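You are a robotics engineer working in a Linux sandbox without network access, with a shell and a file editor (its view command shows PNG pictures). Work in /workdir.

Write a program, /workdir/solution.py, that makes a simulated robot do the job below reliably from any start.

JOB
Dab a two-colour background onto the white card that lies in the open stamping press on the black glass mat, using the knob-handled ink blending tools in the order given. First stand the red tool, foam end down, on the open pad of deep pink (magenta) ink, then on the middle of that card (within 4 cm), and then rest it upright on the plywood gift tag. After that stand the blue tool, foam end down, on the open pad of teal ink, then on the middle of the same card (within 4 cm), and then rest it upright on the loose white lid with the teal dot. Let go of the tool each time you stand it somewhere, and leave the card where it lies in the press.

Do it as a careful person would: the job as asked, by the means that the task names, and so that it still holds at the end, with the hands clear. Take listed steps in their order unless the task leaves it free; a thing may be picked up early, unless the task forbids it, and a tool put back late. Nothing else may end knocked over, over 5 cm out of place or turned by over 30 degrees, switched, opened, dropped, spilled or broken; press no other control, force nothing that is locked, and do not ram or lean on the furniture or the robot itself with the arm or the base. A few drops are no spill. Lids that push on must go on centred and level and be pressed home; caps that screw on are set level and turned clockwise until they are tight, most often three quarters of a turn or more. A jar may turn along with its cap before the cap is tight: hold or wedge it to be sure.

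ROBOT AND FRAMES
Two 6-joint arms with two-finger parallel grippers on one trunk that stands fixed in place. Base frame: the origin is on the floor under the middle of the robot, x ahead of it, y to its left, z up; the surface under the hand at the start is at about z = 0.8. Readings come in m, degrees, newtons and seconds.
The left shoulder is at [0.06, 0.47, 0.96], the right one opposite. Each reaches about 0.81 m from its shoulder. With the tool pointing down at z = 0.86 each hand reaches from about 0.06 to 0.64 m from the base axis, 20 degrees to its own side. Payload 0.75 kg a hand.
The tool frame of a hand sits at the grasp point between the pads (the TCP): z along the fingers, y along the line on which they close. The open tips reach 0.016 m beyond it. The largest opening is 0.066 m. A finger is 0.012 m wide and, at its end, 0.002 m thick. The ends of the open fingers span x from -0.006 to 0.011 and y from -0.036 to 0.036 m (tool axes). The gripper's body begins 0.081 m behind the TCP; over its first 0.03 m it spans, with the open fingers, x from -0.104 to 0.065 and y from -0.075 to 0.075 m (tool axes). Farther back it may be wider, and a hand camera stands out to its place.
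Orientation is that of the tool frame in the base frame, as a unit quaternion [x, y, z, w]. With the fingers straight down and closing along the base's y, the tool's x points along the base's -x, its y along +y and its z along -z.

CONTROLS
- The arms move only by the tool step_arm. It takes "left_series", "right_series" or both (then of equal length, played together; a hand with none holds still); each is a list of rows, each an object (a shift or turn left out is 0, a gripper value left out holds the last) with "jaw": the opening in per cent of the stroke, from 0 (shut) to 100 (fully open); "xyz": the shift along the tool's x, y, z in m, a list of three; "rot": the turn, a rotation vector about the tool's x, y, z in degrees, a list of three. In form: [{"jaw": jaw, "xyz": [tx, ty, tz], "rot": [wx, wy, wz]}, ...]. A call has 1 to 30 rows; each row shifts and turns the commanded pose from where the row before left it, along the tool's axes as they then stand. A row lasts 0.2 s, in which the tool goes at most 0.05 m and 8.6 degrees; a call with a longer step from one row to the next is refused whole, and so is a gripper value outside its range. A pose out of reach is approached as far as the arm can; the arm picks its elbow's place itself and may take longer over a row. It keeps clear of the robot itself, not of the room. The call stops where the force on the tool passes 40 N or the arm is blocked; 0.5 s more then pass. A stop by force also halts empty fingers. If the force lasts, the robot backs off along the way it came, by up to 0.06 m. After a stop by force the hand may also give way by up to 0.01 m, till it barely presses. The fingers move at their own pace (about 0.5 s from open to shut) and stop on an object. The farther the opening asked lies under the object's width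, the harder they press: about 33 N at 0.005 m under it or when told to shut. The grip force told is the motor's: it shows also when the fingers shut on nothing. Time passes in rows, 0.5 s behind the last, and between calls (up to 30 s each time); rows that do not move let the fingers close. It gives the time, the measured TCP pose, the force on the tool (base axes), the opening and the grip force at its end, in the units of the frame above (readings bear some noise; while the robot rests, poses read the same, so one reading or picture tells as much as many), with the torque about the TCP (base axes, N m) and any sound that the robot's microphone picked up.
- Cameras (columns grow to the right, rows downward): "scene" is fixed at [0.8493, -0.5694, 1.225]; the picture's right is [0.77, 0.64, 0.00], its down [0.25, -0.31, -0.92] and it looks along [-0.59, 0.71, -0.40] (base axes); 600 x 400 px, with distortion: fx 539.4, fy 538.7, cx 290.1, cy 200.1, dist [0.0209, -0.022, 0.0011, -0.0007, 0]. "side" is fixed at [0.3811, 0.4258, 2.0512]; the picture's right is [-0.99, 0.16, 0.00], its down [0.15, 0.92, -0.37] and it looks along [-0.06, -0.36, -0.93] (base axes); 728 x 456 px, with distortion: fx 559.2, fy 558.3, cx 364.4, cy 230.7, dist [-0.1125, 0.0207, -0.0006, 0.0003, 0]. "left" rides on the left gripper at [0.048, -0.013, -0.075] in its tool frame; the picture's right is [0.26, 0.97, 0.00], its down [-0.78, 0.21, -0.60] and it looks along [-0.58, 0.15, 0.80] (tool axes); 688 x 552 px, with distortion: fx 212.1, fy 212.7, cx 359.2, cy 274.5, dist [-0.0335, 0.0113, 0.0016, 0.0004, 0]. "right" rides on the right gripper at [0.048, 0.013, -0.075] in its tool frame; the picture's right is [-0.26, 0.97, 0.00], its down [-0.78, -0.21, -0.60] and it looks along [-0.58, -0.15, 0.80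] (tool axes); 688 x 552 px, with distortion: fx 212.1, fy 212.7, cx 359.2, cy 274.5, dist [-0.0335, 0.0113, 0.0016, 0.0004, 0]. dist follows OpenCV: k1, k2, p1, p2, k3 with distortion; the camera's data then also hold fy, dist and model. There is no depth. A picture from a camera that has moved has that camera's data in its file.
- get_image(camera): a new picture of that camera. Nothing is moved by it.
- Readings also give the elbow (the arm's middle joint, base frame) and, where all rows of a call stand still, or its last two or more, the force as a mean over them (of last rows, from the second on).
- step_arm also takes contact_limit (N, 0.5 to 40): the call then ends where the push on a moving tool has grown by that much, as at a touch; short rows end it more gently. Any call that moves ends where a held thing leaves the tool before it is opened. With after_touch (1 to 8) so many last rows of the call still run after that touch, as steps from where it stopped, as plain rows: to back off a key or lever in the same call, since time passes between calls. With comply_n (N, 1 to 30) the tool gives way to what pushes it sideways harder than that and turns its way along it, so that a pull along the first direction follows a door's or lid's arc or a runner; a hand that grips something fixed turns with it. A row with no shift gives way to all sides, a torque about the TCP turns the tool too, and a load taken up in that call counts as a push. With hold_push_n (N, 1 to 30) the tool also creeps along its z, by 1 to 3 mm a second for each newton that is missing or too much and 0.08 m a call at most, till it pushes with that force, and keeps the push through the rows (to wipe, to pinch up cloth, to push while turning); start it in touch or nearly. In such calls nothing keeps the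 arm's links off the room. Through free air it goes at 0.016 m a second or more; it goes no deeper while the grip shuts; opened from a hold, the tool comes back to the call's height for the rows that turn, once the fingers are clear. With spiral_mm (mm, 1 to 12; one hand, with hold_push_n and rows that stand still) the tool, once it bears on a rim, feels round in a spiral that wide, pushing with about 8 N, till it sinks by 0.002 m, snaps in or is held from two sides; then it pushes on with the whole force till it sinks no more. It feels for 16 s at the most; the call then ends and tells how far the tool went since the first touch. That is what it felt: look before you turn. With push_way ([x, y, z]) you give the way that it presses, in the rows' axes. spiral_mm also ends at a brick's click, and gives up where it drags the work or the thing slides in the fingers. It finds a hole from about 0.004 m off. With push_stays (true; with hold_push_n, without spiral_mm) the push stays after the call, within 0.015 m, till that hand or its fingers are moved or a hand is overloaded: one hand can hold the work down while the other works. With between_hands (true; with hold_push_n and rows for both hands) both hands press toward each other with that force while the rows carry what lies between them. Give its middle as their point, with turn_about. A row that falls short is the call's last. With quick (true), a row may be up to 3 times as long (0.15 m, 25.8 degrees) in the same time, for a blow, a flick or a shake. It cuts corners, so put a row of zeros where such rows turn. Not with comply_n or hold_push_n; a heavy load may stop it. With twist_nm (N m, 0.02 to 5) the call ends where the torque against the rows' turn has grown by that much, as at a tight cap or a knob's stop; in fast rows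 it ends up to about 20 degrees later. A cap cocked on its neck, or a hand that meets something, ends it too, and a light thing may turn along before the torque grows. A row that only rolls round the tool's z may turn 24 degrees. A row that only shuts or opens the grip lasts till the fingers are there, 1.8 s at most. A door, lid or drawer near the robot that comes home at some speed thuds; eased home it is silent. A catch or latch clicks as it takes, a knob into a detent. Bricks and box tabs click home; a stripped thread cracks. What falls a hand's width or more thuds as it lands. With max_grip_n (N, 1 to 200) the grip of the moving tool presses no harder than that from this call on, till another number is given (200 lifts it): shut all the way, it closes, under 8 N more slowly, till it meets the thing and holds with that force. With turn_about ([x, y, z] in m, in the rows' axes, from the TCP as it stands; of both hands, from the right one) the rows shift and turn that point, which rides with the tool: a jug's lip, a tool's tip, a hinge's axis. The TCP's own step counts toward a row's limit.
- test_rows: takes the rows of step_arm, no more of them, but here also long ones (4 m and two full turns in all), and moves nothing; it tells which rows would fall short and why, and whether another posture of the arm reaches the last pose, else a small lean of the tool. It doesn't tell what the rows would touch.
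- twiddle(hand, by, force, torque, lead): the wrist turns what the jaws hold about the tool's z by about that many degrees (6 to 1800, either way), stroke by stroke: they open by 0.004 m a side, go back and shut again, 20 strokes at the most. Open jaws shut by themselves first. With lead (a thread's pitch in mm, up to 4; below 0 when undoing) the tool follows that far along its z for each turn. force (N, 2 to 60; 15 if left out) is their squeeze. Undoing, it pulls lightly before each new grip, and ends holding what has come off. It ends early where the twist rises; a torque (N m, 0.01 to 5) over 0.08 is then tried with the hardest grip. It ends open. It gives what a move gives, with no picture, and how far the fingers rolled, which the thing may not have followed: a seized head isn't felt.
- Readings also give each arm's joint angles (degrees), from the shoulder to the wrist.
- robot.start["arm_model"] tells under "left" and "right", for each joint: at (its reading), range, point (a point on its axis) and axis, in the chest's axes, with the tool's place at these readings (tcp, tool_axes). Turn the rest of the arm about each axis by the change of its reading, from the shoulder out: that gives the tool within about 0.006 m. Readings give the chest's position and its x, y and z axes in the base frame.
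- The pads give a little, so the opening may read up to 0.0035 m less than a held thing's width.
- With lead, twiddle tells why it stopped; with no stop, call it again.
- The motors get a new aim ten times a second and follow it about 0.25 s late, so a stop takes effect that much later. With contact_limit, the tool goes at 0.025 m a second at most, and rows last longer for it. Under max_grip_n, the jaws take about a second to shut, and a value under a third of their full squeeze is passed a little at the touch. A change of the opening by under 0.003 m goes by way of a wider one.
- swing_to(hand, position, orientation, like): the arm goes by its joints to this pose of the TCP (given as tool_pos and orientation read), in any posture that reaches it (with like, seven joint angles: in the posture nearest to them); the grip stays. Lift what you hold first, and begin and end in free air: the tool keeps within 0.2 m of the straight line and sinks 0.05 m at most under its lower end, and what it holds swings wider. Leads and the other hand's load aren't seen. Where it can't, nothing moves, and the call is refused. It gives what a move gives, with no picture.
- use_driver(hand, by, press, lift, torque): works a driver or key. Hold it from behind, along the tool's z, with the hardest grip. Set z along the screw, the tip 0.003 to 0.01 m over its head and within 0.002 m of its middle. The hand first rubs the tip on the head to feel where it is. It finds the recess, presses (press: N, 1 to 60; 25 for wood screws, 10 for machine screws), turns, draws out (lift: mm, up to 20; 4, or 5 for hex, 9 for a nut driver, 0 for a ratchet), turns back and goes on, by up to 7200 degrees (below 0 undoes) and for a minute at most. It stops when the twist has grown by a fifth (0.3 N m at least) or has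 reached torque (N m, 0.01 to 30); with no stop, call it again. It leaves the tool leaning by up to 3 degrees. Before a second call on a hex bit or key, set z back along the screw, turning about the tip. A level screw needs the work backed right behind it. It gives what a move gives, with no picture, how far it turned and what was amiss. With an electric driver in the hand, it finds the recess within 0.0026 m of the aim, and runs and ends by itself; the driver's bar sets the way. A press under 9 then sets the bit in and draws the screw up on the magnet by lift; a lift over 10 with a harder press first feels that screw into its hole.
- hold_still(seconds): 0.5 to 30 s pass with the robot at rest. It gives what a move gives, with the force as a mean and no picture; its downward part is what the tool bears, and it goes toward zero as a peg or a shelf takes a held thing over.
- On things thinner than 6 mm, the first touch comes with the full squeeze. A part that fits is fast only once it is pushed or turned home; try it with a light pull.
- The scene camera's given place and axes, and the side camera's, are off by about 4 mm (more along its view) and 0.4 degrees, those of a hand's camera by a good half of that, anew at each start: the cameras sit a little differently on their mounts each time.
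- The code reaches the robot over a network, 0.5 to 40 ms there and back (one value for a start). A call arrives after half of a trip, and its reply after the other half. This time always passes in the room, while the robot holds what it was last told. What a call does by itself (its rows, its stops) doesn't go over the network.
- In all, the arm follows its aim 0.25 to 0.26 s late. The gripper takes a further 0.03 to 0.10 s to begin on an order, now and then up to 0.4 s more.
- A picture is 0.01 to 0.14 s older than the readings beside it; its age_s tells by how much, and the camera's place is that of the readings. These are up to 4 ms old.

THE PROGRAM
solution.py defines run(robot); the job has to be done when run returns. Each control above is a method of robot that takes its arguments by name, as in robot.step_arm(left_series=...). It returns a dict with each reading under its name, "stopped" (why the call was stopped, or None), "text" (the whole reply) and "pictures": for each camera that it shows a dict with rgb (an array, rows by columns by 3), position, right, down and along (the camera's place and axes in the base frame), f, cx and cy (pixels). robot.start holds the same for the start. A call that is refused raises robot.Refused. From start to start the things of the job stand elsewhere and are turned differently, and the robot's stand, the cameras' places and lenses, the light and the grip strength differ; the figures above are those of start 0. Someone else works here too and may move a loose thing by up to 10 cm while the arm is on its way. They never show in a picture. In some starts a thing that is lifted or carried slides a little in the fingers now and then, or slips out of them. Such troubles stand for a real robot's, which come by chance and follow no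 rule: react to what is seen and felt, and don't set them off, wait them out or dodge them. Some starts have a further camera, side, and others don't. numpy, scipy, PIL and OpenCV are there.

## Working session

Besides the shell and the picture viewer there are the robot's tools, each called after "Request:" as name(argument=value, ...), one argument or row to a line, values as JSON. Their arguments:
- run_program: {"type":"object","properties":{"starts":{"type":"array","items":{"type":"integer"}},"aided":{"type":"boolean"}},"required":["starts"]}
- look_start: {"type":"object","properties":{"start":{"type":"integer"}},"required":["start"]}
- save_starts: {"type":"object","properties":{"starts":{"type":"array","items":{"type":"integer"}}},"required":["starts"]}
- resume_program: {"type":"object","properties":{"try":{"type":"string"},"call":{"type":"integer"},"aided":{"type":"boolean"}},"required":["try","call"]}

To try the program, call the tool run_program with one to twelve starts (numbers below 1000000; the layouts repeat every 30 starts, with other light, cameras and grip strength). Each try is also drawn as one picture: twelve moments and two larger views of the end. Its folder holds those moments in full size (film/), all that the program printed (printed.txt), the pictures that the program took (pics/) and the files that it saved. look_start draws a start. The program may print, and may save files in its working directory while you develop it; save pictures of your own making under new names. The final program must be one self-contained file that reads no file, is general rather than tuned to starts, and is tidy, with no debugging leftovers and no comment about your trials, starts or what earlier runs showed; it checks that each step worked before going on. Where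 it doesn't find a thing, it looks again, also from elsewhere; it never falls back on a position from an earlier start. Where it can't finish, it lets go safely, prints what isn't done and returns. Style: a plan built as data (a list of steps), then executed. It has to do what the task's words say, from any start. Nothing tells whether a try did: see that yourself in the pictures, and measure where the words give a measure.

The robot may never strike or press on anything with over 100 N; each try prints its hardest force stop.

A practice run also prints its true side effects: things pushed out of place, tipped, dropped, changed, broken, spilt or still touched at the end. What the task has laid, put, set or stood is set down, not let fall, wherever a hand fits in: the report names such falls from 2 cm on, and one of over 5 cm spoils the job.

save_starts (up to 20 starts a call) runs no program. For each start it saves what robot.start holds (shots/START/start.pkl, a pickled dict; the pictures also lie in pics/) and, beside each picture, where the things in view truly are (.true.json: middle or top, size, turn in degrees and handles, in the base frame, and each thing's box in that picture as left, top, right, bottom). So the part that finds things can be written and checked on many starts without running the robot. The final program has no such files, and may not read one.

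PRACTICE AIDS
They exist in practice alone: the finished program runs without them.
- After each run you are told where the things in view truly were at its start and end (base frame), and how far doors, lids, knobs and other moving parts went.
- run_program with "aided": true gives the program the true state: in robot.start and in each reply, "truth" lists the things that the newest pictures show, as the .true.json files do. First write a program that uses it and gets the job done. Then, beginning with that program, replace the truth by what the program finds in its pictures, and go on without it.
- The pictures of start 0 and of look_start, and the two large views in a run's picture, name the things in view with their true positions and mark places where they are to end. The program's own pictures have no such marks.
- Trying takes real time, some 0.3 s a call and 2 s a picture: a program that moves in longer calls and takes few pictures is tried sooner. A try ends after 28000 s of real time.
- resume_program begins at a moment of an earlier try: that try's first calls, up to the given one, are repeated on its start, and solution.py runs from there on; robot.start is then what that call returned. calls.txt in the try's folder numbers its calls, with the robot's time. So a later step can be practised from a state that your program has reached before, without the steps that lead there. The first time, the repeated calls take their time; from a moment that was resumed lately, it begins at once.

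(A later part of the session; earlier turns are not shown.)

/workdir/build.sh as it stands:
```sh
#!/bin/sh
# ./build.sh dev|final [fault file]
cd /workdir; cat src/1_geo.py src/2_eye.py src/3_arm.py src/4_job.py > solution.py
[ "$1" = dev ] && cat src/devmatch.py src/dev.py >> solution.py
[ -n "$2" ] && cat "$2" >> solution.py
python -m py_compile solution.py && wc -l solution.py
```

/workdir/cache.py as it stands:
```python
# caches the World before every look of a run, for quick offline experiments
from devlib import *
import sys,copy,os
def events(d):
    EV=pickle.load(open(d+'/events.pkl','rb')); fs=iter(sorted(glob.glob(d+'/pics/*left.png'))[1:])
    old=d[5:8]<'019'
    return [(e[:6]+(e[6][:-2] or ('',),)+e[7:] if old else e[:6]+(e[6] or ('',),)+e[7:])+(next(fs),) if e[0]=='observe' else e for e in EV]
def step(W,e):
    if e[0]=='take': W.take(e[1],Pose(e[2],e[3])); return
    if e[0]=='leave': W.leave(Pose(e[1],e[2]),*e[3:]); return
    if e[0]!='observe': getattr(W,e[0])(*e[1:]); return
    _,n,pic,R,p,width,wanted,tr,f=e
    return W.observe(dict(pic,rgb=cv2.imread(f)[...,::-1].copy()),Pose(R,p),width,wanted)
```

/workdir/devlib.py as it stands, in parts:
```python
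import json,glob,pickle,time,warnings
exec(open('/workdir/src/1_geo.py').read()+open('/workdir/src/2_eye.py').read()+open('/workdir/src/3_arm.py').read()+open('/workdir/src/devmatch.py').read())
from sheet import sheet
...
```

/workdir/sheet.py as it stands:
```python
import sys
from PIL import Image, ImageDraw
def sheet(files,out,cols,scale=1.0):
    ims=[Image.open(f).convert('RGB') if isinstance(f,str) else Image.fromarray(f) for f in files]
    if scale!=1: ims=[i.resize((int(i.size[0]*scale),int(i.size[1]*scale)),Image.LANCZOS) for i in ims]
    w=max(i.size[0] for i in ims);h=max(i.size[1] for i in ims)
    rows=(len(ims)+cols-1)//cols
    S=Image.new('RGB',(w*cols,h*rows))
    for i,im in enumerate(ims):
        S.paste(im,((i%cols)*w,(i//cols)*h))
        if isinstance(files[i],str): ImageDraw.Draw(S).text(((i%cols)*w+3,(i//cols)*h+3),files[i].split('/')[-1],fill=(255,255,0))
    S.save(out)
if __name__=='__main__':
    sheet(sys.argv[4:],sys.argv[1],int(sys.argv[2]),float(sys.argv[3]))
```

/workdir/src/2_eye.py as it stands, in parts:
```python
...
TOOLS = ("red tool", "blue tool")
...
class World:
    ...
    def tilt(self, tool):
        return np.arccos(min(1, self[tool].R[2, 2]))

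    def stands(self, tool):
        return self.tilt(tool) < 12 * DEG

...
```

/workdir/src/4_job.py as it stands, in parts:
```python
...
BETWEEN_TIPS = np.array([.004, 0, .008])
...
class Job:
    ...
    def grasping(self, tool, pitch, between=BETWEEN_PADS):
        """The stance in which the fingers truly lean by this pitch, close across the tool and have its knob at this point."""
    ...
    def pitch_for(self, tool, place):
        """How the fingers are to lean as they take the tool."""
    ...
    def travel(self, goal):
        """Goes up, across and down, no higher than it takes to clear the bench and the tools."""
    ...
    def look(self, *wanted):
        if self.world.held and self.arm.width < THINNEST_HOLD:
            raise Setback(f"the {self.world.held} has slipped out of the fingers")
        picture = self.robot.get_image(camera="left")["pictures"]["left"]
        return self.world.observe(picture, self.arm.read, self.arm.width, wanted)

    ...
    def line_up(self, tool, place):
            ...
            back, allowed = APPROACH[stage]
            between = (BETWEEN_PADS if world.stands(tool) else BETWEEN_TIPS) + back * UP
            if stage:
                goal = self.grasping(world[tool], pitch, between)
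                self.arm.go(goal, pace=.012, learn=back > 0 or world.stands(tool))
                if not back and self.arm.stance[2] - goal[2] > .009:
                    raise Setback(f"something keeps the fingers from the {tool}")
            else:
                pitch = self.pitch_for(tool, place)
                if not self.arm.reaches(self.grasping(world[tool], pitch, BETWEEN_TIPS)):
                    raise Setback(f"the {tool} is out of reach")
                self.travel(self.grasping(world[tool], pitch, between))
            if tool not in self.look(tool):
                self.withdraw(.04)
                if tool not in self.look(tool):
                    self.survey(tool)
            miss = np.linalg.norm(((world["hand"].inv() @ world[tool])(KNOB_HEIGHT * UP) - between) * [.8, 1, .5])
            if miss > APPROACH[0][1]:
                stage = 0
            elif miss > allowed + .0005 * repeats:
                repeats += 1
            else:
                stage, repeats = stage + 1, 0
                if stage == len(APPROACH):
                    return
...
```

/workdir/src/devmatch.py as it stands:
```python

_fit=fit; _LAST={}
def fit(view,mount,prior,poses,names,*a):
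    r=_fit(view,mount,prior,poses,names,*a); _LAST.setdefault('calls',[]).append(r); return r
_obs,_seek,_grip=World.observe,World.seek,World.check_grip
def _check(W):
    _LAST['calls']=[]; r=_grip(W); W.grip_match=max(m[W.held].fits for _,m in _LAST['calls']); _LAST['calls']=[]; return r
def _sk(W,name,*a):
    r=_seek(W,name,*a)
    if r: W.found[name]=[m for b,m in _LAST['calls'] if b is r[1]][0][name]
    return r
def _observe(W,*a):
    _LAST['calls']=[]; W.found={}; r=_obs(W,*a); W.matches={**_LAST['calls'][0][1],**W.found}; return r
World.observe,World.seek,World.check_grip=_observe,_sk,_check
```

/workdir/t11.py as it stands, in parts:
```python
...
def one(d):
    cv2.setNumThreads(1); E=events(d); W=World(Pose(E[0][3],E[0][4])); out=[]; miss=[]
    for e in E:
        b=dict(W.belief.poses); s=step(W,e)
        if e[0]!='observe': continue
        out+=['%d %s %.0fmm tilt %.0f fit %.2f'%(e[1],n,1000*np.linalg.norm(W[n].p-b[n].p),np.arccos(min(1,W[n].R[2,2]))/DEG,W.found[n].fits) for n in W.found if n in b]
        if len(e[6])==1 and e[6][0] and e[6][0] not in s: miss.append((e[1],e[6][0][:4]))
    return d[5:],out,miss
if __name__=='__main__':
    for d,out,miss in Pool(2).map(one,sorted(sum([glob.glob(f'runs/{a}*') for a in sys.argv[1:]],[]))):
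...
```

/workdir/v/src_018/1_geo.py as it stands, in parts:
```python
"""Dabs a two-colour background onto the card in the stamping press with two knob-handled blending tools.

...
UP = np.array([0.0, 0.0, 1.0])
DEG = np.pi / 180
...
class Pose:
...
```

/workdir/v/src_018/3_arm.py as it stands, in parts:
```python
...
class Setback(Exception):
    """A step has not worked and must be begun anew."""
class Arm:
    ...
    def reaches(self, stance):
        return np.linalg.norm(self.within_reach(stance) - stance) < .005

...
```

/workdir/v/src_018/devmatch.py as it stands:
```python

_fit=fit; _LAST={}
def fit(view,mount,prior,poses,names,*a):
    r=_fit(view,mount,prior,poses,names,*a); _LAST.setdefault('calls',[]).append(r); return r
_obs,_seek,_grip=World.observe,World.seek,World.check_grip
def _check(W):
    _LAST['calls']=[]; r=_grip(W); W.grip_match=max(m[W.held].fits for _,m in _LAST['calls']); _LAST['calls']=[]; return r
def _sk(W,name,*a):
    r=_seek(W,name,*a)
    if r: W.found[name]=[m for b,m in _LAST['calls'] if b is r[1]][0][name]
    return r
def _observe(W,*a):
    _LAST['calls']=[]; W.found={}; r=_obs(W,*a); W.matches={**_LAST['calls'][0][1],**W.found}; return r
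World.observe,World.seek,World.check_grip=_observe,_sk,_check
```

```bash
cd /workdir && sed -n '/FAULT (5/,$p' runs/019_start7/trace.txt | cut -c1-220 | head -75; python3 crop.py runs/019_start7 191 193 195 197 199 201 2>&1 | tail -1; cat crop.py
```

```text
[179 255.9] FAULT (5, 'drop', 0.8, 0, 0)
[180 260.6] go [0.424, -0.027, 0.905] [47.6  0.7] err [ 0.3 -1.7 -3.8] [-0.1 -0.1] e 76 F [1.8, -2.3, 5.4] w 0.0209
[181 262.6] jaws (70, 70, 70, 70) 0.046 0.1
[182 264.1] go [0.424, -0.029, 0.931] [47.3  0.5] err [ 2.  -2.1  1.6] [ 0.  -0.1] e 73 F [-1.4, 1.9, -9.3] w 0.046
[183 265.0] jaws (0,) 0.0 25.8
[183 265.0] !! Setback in stand injected slip
[183 265.0] == recover
[184 266.4] jaws (100, 100) 0.066 0.0
[186 269.1] go [0.425, -0.032, 0.97] [47.6  0.7] err [0.8 0.1 1.1] [-0.4  0.1] e 70 F [-1.1, 2.1, -8.6] w 0.066
[187 269.1] look [ 1.  -1.8 -1.4] [-0.9 -4.5 -0. ] pink*0.95/0.2 lid*1.00/0.1 card*0.87/0.3 red *0.91/1.0 tag:0.66/0.9 blue*0.73/1.0  FOUND blue tool CARD [-30.9  21. ]
[187 269.1] == stand blue tool lid
[187 269.1] == pick_up blue tool lid
[188 273.8] go [0.502, -0.007, 0.888] [ 34.5 -87.7] err [ 0.3  0.5 -1.8] [-0.3  0. ] e 52 F [-1.3, 1.6, 3.5] w 0.066
[189 273.8] look [ 0.6 -2.6 -1. ] [ 2.3 -0.9 -1.2] pink*1.00/0.5 card*0.95/1.0 red *0.85/0.4 blue*0.81/1.0 tag*0.86/0.3  FOUND blue tool CARD [-30.9  21. ]
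[190 276.4] go [0.518, -0.035, 0.843] [ 33.6 -85.6] err [ 1.1 -0.5  0.7] [0.3 0.4] e 38 F [-19.9, 22.6, 0.7] w 0.066
[191 276.4] look [ 1.1 -2.6 -0.8] [ 2.2 -2.7 -2.9] pink:0.73/0.2 card*0.90/1.0 red :0.74/0.2 blue*0.60/1.0 tag:0.60/0.4   CARD [-31.  21.]
[192 277.8] jaws (65,) 0.0429 0.1
[193 279.3] go [0.528, -0.044, 0.824] [ 34.  -85.1] err [-0.3 -1.2  2.4] [ 0.3 -0.1] e 31 F [-23.1, 24.4, 3.7] w 0.0429
[194 279.3] look [ 1.2 -2.5 -1. ] [ 0.7 -3.6 -2.9] pink:0.25/0.2 card*0.86/1.0 red :0.78/0.1 blue:0.44/1.0 tag:0.60/0.4   CARD [-31.  21.]
[195 281.5] go [0.512, -0.028, 0.868] [ 34.3 -85.2] err [ 1.9 -0.3 -0.8] [0.4 0. ] e 42 F [20.5, -22.4, -4.5] w 0.0429
[196 281.5] look [ 0.7 -2.6 -0.9] [ 2.2 -2.  -0.8] pink*1.00/0.3 card*0.91/1.0 red *0.84/0.4 blue*0.67/1.0 tag*0.76/0.4   CARD [-31.  21.]
[197 284.3] go [0.496, -0.012, 0.886] [ 33.7 -85.1] err [0.3 0.5 0.2] [-0.3  0.2] e 50 F [4.2, -4.8, 6.2] w 0.0429
[198 284.3] look [ 0.6 -2.6 -1. ] [ 1.7 -1.3 -0.4] pink*1.00/0.4 card*0.95/1.0 red *0.81/0.7 blue*0.67/1.0 tag*0.75/0.5   CARD [-31.  21.]
[199 287.1] go [0.519, -0.035, 0.841] [ 33.7 -85. ] err [-1.3  0.4  0.4] [ 0.  -0.4] e 38 F [-19.0, 20.9, 2.5] w 0.0429
[200 287.1] look [ 1.  -2.6 -0.9] [ 2.6 -2.3 -2. ] pink:0.74/0.2 card*0.88/1.0 red :0.73/0.2 blue*0.60/1.0 tag:0.64/0.4   CARD [-31.  21.]
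[201 288.2] jaws (65,) 0.0429 0.0
[202 289.9] go [0.528, -0.045, 0.821] [ 34. -85.] err [ 0.3 -2.3  5.3] [ 0.4 -0.3] e 29 F [-23.8, 25.7, 3.8] w 0.0429
[203 289.9] look [ 1.2 -2.5 -0.9] [ 0.7 -3.4 -2.5] pink:0.31/0.2 card*0.90/1.0 red :0.70/0.1 blue:0.45/1.0 tag:0.59/0.4   CARD [-31.  21.]
[204 292.2] go [0.514, -0.03, 0.868] [ 34.4 -85.3] err [ 0.8  1.2 -2. ] [-0.2 -0. ] e 41 F [21.9, -24.1, -2.5] w 0.0429
[205 292.2] look [ 0.8 -2.6 -0.9] [ 1.8 -2.1 -0.5] pink*1.00/0.3 card*0.93/1.0 red *0.85/0.4 blue*0.77/1.0 tag*0.71/0.4   CARD [-31.  21.]
[206 294.8] go [0.497, -0.012, 0.886] [ 33.8 -85.1] err [-0.6  0.3 -3.6] [-0.4 -0.2] e 51 F [3.2, -2.9, 5.6] w 0.0429
[207 294.8] look [ 0.6 -2.6 -1. ] [ 1.4 -1.1 -0.3] pink*1.00/0.4 card*0.96/1.0 red *0.88/0.6 blue*0.67/1.0 tag*0.72/0.5   CARD [-31.  21.]
[208 297.4] go [0.52, -0.036, 0.84] [ 33.7 -84.9] err [ 1.2 -0.8  3.3] [ 0.4 -0.1] e 37 F [-21.3, 22.6, 1.6] w 0.0429
[209 297.4] look [ 0.9 -2.5 -0.8] [ 2.4 -2.2 -1.8] pink:0.50/0.2 card*0.91/1.0 red :0.70/0.2 blue*0.67/1.0 tag:0.67/0.4   CARD [-31.  21.]
[210 298.5] jaws (65,) 0.0429 0.1
[211 300.2] go [0.529, -0.045, 0.821] [ 34.  -84.8] err [ 1.  -1.   5.8] [ 0.6 -0.4] e 30 F [-22.2, 24.7, 3.2] w 0.0429
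[212 300.2] look [ 1.1 -2.5 -0.9] [ 0.9 -3.3 -2. ] pink:0.13/0.2 card*0.93/1.0 red :0.69/0.1 blue:0.53/1.0 tag:0.59/0.4   CARD [-31.  21.]
[213 302.4] go [0.515, -0.029, 0.868] [ 34.6 -85.2] err [ 0.2  0.4 -0.7] [0.2 0.2] e 42 F [23.0, -24.3, -3.3] w 0.0429
[214 302.4] look [ 0.7 -2.5 -0.9] [ 1.5 -1.6  0.2] pink*0.96/0.3 card*0.94/1.0 red *0.85/0.4 blue*0.70/1.0 tag*0.72/0.5   CARD [-31.  21.]
[215 305.2] go [0.497, -0.013, 0.885] [ 33.8 -84.9] err [ 0.2  0.1 -0.1] [-0.2 -0. ] e 50 F [4.8, -3.4, 6.4] w 0.0429
[216 305.2] look [ 0.6 -2.5 -0.9] [ 1.1 -1.   0.4] pink*1.00/0.4 card*0.95/1.0 red *0.86/0.6 blue*0.67/1.0 tag*0.73/0.5   CARD [-31.  21.]
[217 307.9] go [0.52, -0.036, 0.839] [ 33.7 -84.8] err [ 1.  -0.6  1.2] [0.5 0.3] e 37 F [-21.1, 23.1, 1.1] w 0.0429
[218 307.9] look [ 0.9 -2.5 -0.8] [ 2.1 -2.2 -1.3] pink:0.50/0.2 card*0.91/1.0 red :0.72/0.2 blue*0.66/1.0 tag:0.63/0.4   CARD [-31.  21.]
[219 309.0] jaws (65,) 0.0429 0.1
[220 310.6] go [0.529, -0.045, 0.82] [ 34.  -84.7] err [ 0.8 -0.7  6.4] [0.2 0.1] e 29 F [-24.7, 26.1, 4.9] w 0.0429
[221 310.6] look [ 1.1 -2.5 -0.8] [ 2.2 -2.6 -2. ] pink:0.14/0.2 card*0.94/1.0 red *0.87/0.1 blue:0.51/1.0 tag:0.59/0.4   CARD [-31.  21.]
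[222 312.8] go [0.515, -0.029, 0.868] [ 34.2 -84.6] err [ 0.6 -0.6 -1.4] [-0.1 -0. ] e 40 F [21.7, -24.1, -2.4] w 0.0429
[223 312.8] look [ 0.9 -2.6 -0.7] [ 1.4 -2.  -0.6] pink*1.00/0.3 card*0.94/1.0 red *0.82/0.4 blue*0.70/1.0 tag:0.70/0.4   CARD [-31.   20.9]
[224 315.7] go [0.497, -0.013, 0.885] [ 33.9 -84.7] err [-1.7  0.7 -3. ] [-0.2  0.1] e 51 F [4.1, -4.7, 5.7] w 0.0429
[225 315.7] look [ 0.6 -2.6 -0.9] [ 1.1 -1.   0.2] pink*1.00/0.4 card*0.97/1.0 red *0.88/0.7 blue*0.66/1.0 tag*0.72/0.5   CARD [-31.   20.9]
[226 318.4] go [0.52, -0.036, 0.839] [ 33.7 -84.7] err [-0.1  0.3 -0.1] [-0.   0.3] e 37 F [-21.7, 22.7, 1.5] w 0.0429
[227 318.4] look [ 0.9 -2.5 -0.8] [ 2.1 -2.1 -1.5] pink:0.75/0.2 card*0.92/1.0 red :0.71/0.2 blue*0.64/1.0 tag:0.60/0.4   CARD [-31.1  20.9]
[228 319.5] jaws (65,) 0.0429 0.1
[228 319.5] !! Setback in pick_up cannot line up with the blue tool
[228 319.5] !! Setback in stand cannot line up with the blue tool
[228 319.5] == recover
[229 321.5] jaws (100, 100) 0.066 0.0
[230 324.8] go [0.521, -0.036, 0.959] [ 33.7 -84.4] err [-1.5  2.1 -0.2] [-0.3 -0.1] e 21 F [-23.0, 25.9, -7.4] w 0.066
[231 324.8] look [ 0.6 -2.9 -0.3] [ 1.8 -1.3  0.1] pink*0.99/0.9 lid:1.00/0.1 card*0.80/1.0 red *0.92/1.0 blue*0.90/1.0 tag*0.91/0.5   CARD [-31.1  20.9]
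[231 324.8] == stand blue tool lid
[231 324.8] == pick_up blue tool lid
[232 327.7] go [0.496, -0.013, 0.884] [ 33.5 -84.4] err [ 0.4 -0.6  3.4] [ 0.1 -0.1] e 50 F [4.2, -4.0, 4.4] w 0.066
[233 327.7] look [ 0.6 -2.6 -0.8] [ 1.3 -1.  -0.1] pink*1.00/0.4 card*0.95/1.0 red *0.85/0.7 blue*0.62/1.0 tag*0.73/0.5   CARD [-31.1  20.9]
[234 330.5] go [0.52, -0.036, 0.84] [ 33.6 -84.6] err [-0.7  0.3 -0.8] [0.  0.3] e 37 F [-19.3, 20.8, 1.3] w 0.066
[235 330.5] look [ 0.9 -2.5 -0.9] [ 2.2 -1.8 -1.7] pink:0.73/0.2 card*0.93/1.0 red :0.69/0.2 blue*0.65/1.0 tag:0.57/0.4   CARD [-31.1  20.9]
[236 331.8] jaws (65,) 0.0429 0.2
[237 333.3] go [0.529, -0.045, 0.821] [ 34.  -84.7] err [ 1.  -1.   6.2] [0.4 0.1] e 29 F [-25.3, 26.8, 6.2] w 0.0429
[238 333.3] look [ 1.1 -2.6 -0.9] [ 0.8 -2.8 -2.1] pink:0.14/0.2 card*0.90/1.0 red :0.81/0.1 blue:0.48/1.0 tag:0.55/0.4   CARD [-31.1  20.9]
[239 335.5] go [0.515, -0.03, 0.868] [ 34.4 -84.7] err [ 1.  -0.7  1.5] [ 0.4 -0. ] e 41 F [20.8, -22.6, -3.1] w 0.0429
[240 335.5] look [ 0.7 -2.5 -0.8] [ 1.6 -1.8  0.2] pink*1.00/0.3 card*0.93/1.0 red *0.82/0.4 blue*0.79/1.0 tag*0.71/0.4   CARD [-31.1  20.9]
[241 338.0] go [0.497, -0.013, 0.884] [ 33.8 -84.7] err [-0.2 -0.1 -2.8] [-0.4 -0.1] e 50 F [4.0, -3.9, 5.7] w 0.0429
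[242 338.0] look [ 0.6 -2.6 -0.9] [ 1.1 -1.   0. ] pink*1.00/0.4 card*0.97/1.0 red *0.85/0.6 blue*0.69/1.0 tag*0.72/0.5   CARD [-31.1  20.9]
[243 340.8] go [0.52, -0.036, 0.84] [ 33.7 -84.7] err [ 0.8 -1.2  2.5] [ 0.1 -0.2] e 36 F [-22.0, 23.1, 0.3] w 0.0429
[244 340.8] look [ 0.9 -2.5 -0.8] [ 2.1 -1.8 -0.7] pink:0.66/0.2 card*0.91/1.0 red :0.72/0.2 blue*0.59/1.0 tag:0.63/0.4   CARD [-31.1  20.9]
[245 341.9] jaws (65,) 0.0429 0.1
TypeError: 'NoneType' object is not subscriptable
import sys,cv2,numpy as np
from sheet import sheet
d=sys.argv[1]; ims=[]
for n in sys.argv[2:]:
    im=cv2.imread(f'{d}/ov_{int(n):03d}.jpg')[...,::-1]; im=cv2.resize(im[60:340,200:480],None,fx=1.5,fy=1.5,interpolation=cv2.INTER_CUBIC).copy(); cv2.putText(im,n,(5,20),0,.7,(255,255,255),2); ims.append(im)
sheet(ims,'v/a.png',min(3,len(ims)),1)
```

```bash
cd /workdir && python3 crop.py runs/019_start7 187 189 191 194 196 231
```

```text
(no output)
```

View /workdir/v/a.png

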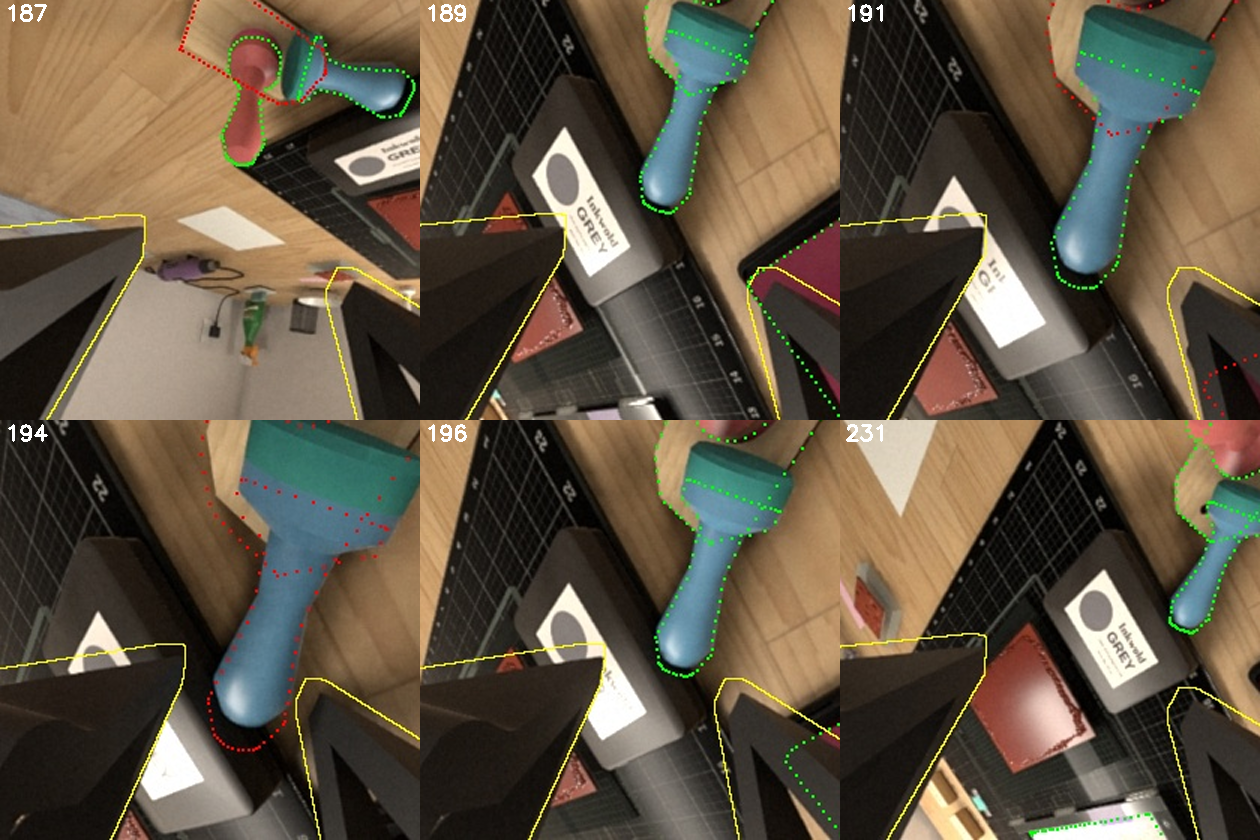

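```bash
cd /workdir && cat > t13.py <<'E'
from cache import *
from multiprocessing import Pool
import re
src=open('/workdir/src/2_eye.py').read()
def one(a):
    d,var=a; g=dict(globals()); s=src
    for x,y in var: assert x in s,x; s=s.replace(x,y)
    exec(s+open('/workdir/src/devmatch.py').read(),g)
    cv2.setNumThreads(1); E=events(d); W=g['World'](Pose(E[0][3],E[0][4])); out=[]
    for e in E:
        seen=step(W,e)
        if e[0]!='observe': continue
        for n in TOOLS:
            if n in W and n!=W.held and n in e[6]:
                c=W[n](.0355*UP); tt=sorted([t for t in e[7] or [] if 'blending' in t['name']],key=lambda t:np.linalg.norm(t['centre']-c))
                if tt and tt[0].get('tilt',0)>60: out.append((n in seen,np.linalg.norm((tt[0]['centre']-c)[:2])*1000,(c-tt[0]['centre'])[2]*1000,W.tilt(n)/DEG-(180-tt[0]['tilt'] if tt[0]['tilt']<90 else tt[0]['tilt']),W.matches[n].fits if n in W.matches else 0))
    return out
VARS=eval(sys.argv[1])
if __name__=='__main__':
    ds=sorted(glob.glob('runs/019*')+glob.glob('runs/017*'))
    for var in VARS:
        R=np.array(sum(Pool(2).map(one,[(d,var) for d in ds]),[]),float)
        print(var,'\n  n',len(R),'seen %.2f'%R[:,0].mean(),'xy',np.percentile(R[:,1],[50,90,100]),'z',np.percentile(R[:,2],[5,50,95]),'tilt',np.percentile(R[:,3],[0,5,50,95,100]),'fit %.2f'%R[:,4].mean())
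E
nproc; time python3 t13.py "[[],[('else .1\n','else .04\n')],[('else .1\n','else .04\n'),('@ pose.R[:, 2] < GLOSSY_TOP','@ pose.R[:, 2] < GLOSSY_TOP + (abs(pose.R[2,2])<.5)')]]"
```

```text
2multiprocessing.pool.RemoteTraceback: 
"""
Traceback (most recent call last):
  File "/workdir/t13.py", line 11, in one
    seen=step(W,e)
  File "/workdir/cache.py", line 9, in step
    if e[0]=='take': W.take(e[1],Pose(e[2],e[3])); return
                     ~~~~~~^^^^^^^^^^^^^^^^^^^^^^
  File "<string>", line 407, in take
  File "<string>", line 296, in __getitem__
KeyError: 'red tool'
"""

The above exception was the direct cause of the following exception:

Traceback (most recent call last):
  File "/workdir/t13.py", line 22, in <module>
    R=np.array(sum(Pool(2).map(one,[(d,var) for d in ds]),[]),float)
                   ~~~~~~~~~~~^^^^^^^^^^^^^^^^^^^^^^^^^^^
KeyError: 'red tool'

real	1m54.078s
user	3m26.439s
sys	0m1.849s
```

```bash
cd /workdir && sed -i 's/^        seen=step(W,e)$/        try: seen=step(W,e)\n        except KeyError: out.append((0,99,0,0,0)); break\n        if e[0]=="observe" and e[1]>260: break/' t13.py && time python3 t13.py "[[],[('else .1\n','else .04\n')],[('else .1\n','else .04\n'),('@ pose.R[:, 2] < GLOSSY_TOP','@ pose.R[:, 2] < GLOSSY_TOP + (abs(pose.R[2,2])<.5)')]]"
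```

```text
[] 
  n 56 seen 0.84 xy [ 6.6  7.5 99. ] z [-4.4 -3.9  6.6] tilt [-11.  -10.9  -9.9  -0.1  20.3] fit 0.74
[('else .1\n', 'else .04\n')] 
  n 56 seen 0.86 xy [ 7.   7.7 99. ] z [-7.2 -6.6  6.7] tilt [-9.4 -9.3 -7.7 -0.5  0.1] fit 0.75
[('else .1\n', 'else .04\n'), ('@ pose.R[:, 2] < GLOSSY_TOP', '@ pose.R[:, 2] < GLOSSY_TOP + (abs(pose.R[2,2])<.5)')] 
  n 56 seen 0.93 xy [ 7.2  7.8 99. ] z [-9.7 -9.1  5.9] tilt [-8.5 -8.4 -7.7 -0.2  0.6] fit 0.78
real	3m19.850s
user	5m40.473s
sys	0m3.150s
```

```bash
cd /workdir && python3 - <<'E'
p='src/4_job.py'; s=open(p).read()
old='''                pitch = self.pitch_for(tool, place)
                if not self.arm.reaches(self.grasping(world[tool], pitch, BETWEEN_TIPS)):
                    raise Setback(f"the {tool} is out of reach")
                self.travel(self.grasping(world[tool], pitch, between))
            if tool not in self.look(tool):
'''
new='''                pitch = self.pitch_for(tool, place)
                goal = self.grasping(world[tool], pitch, between)
                if not self.arm.reaches(self.grasping(world[tool], pitch, BETWEEN_TIPS)):
                    self.travel(goal + [0, 0, .06, 0, 0])
                    self.look(tool)
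                    raise Setback(f"the {tool} is out of reach")
                self.travel(goal)
            if tool not in self.look(tool) and (back or world.stands(tool)):
'''
assert old in s; open(p,'w').write(s.replace(old,new))
p='src/2_eye.py'; s=open(p).read(); assert 'else .1\n' in s
open(p,'w').write(s.replace('else .1\n','else .04\n'))
E
./build.sh dev
```

```text
1037 solution.py
```

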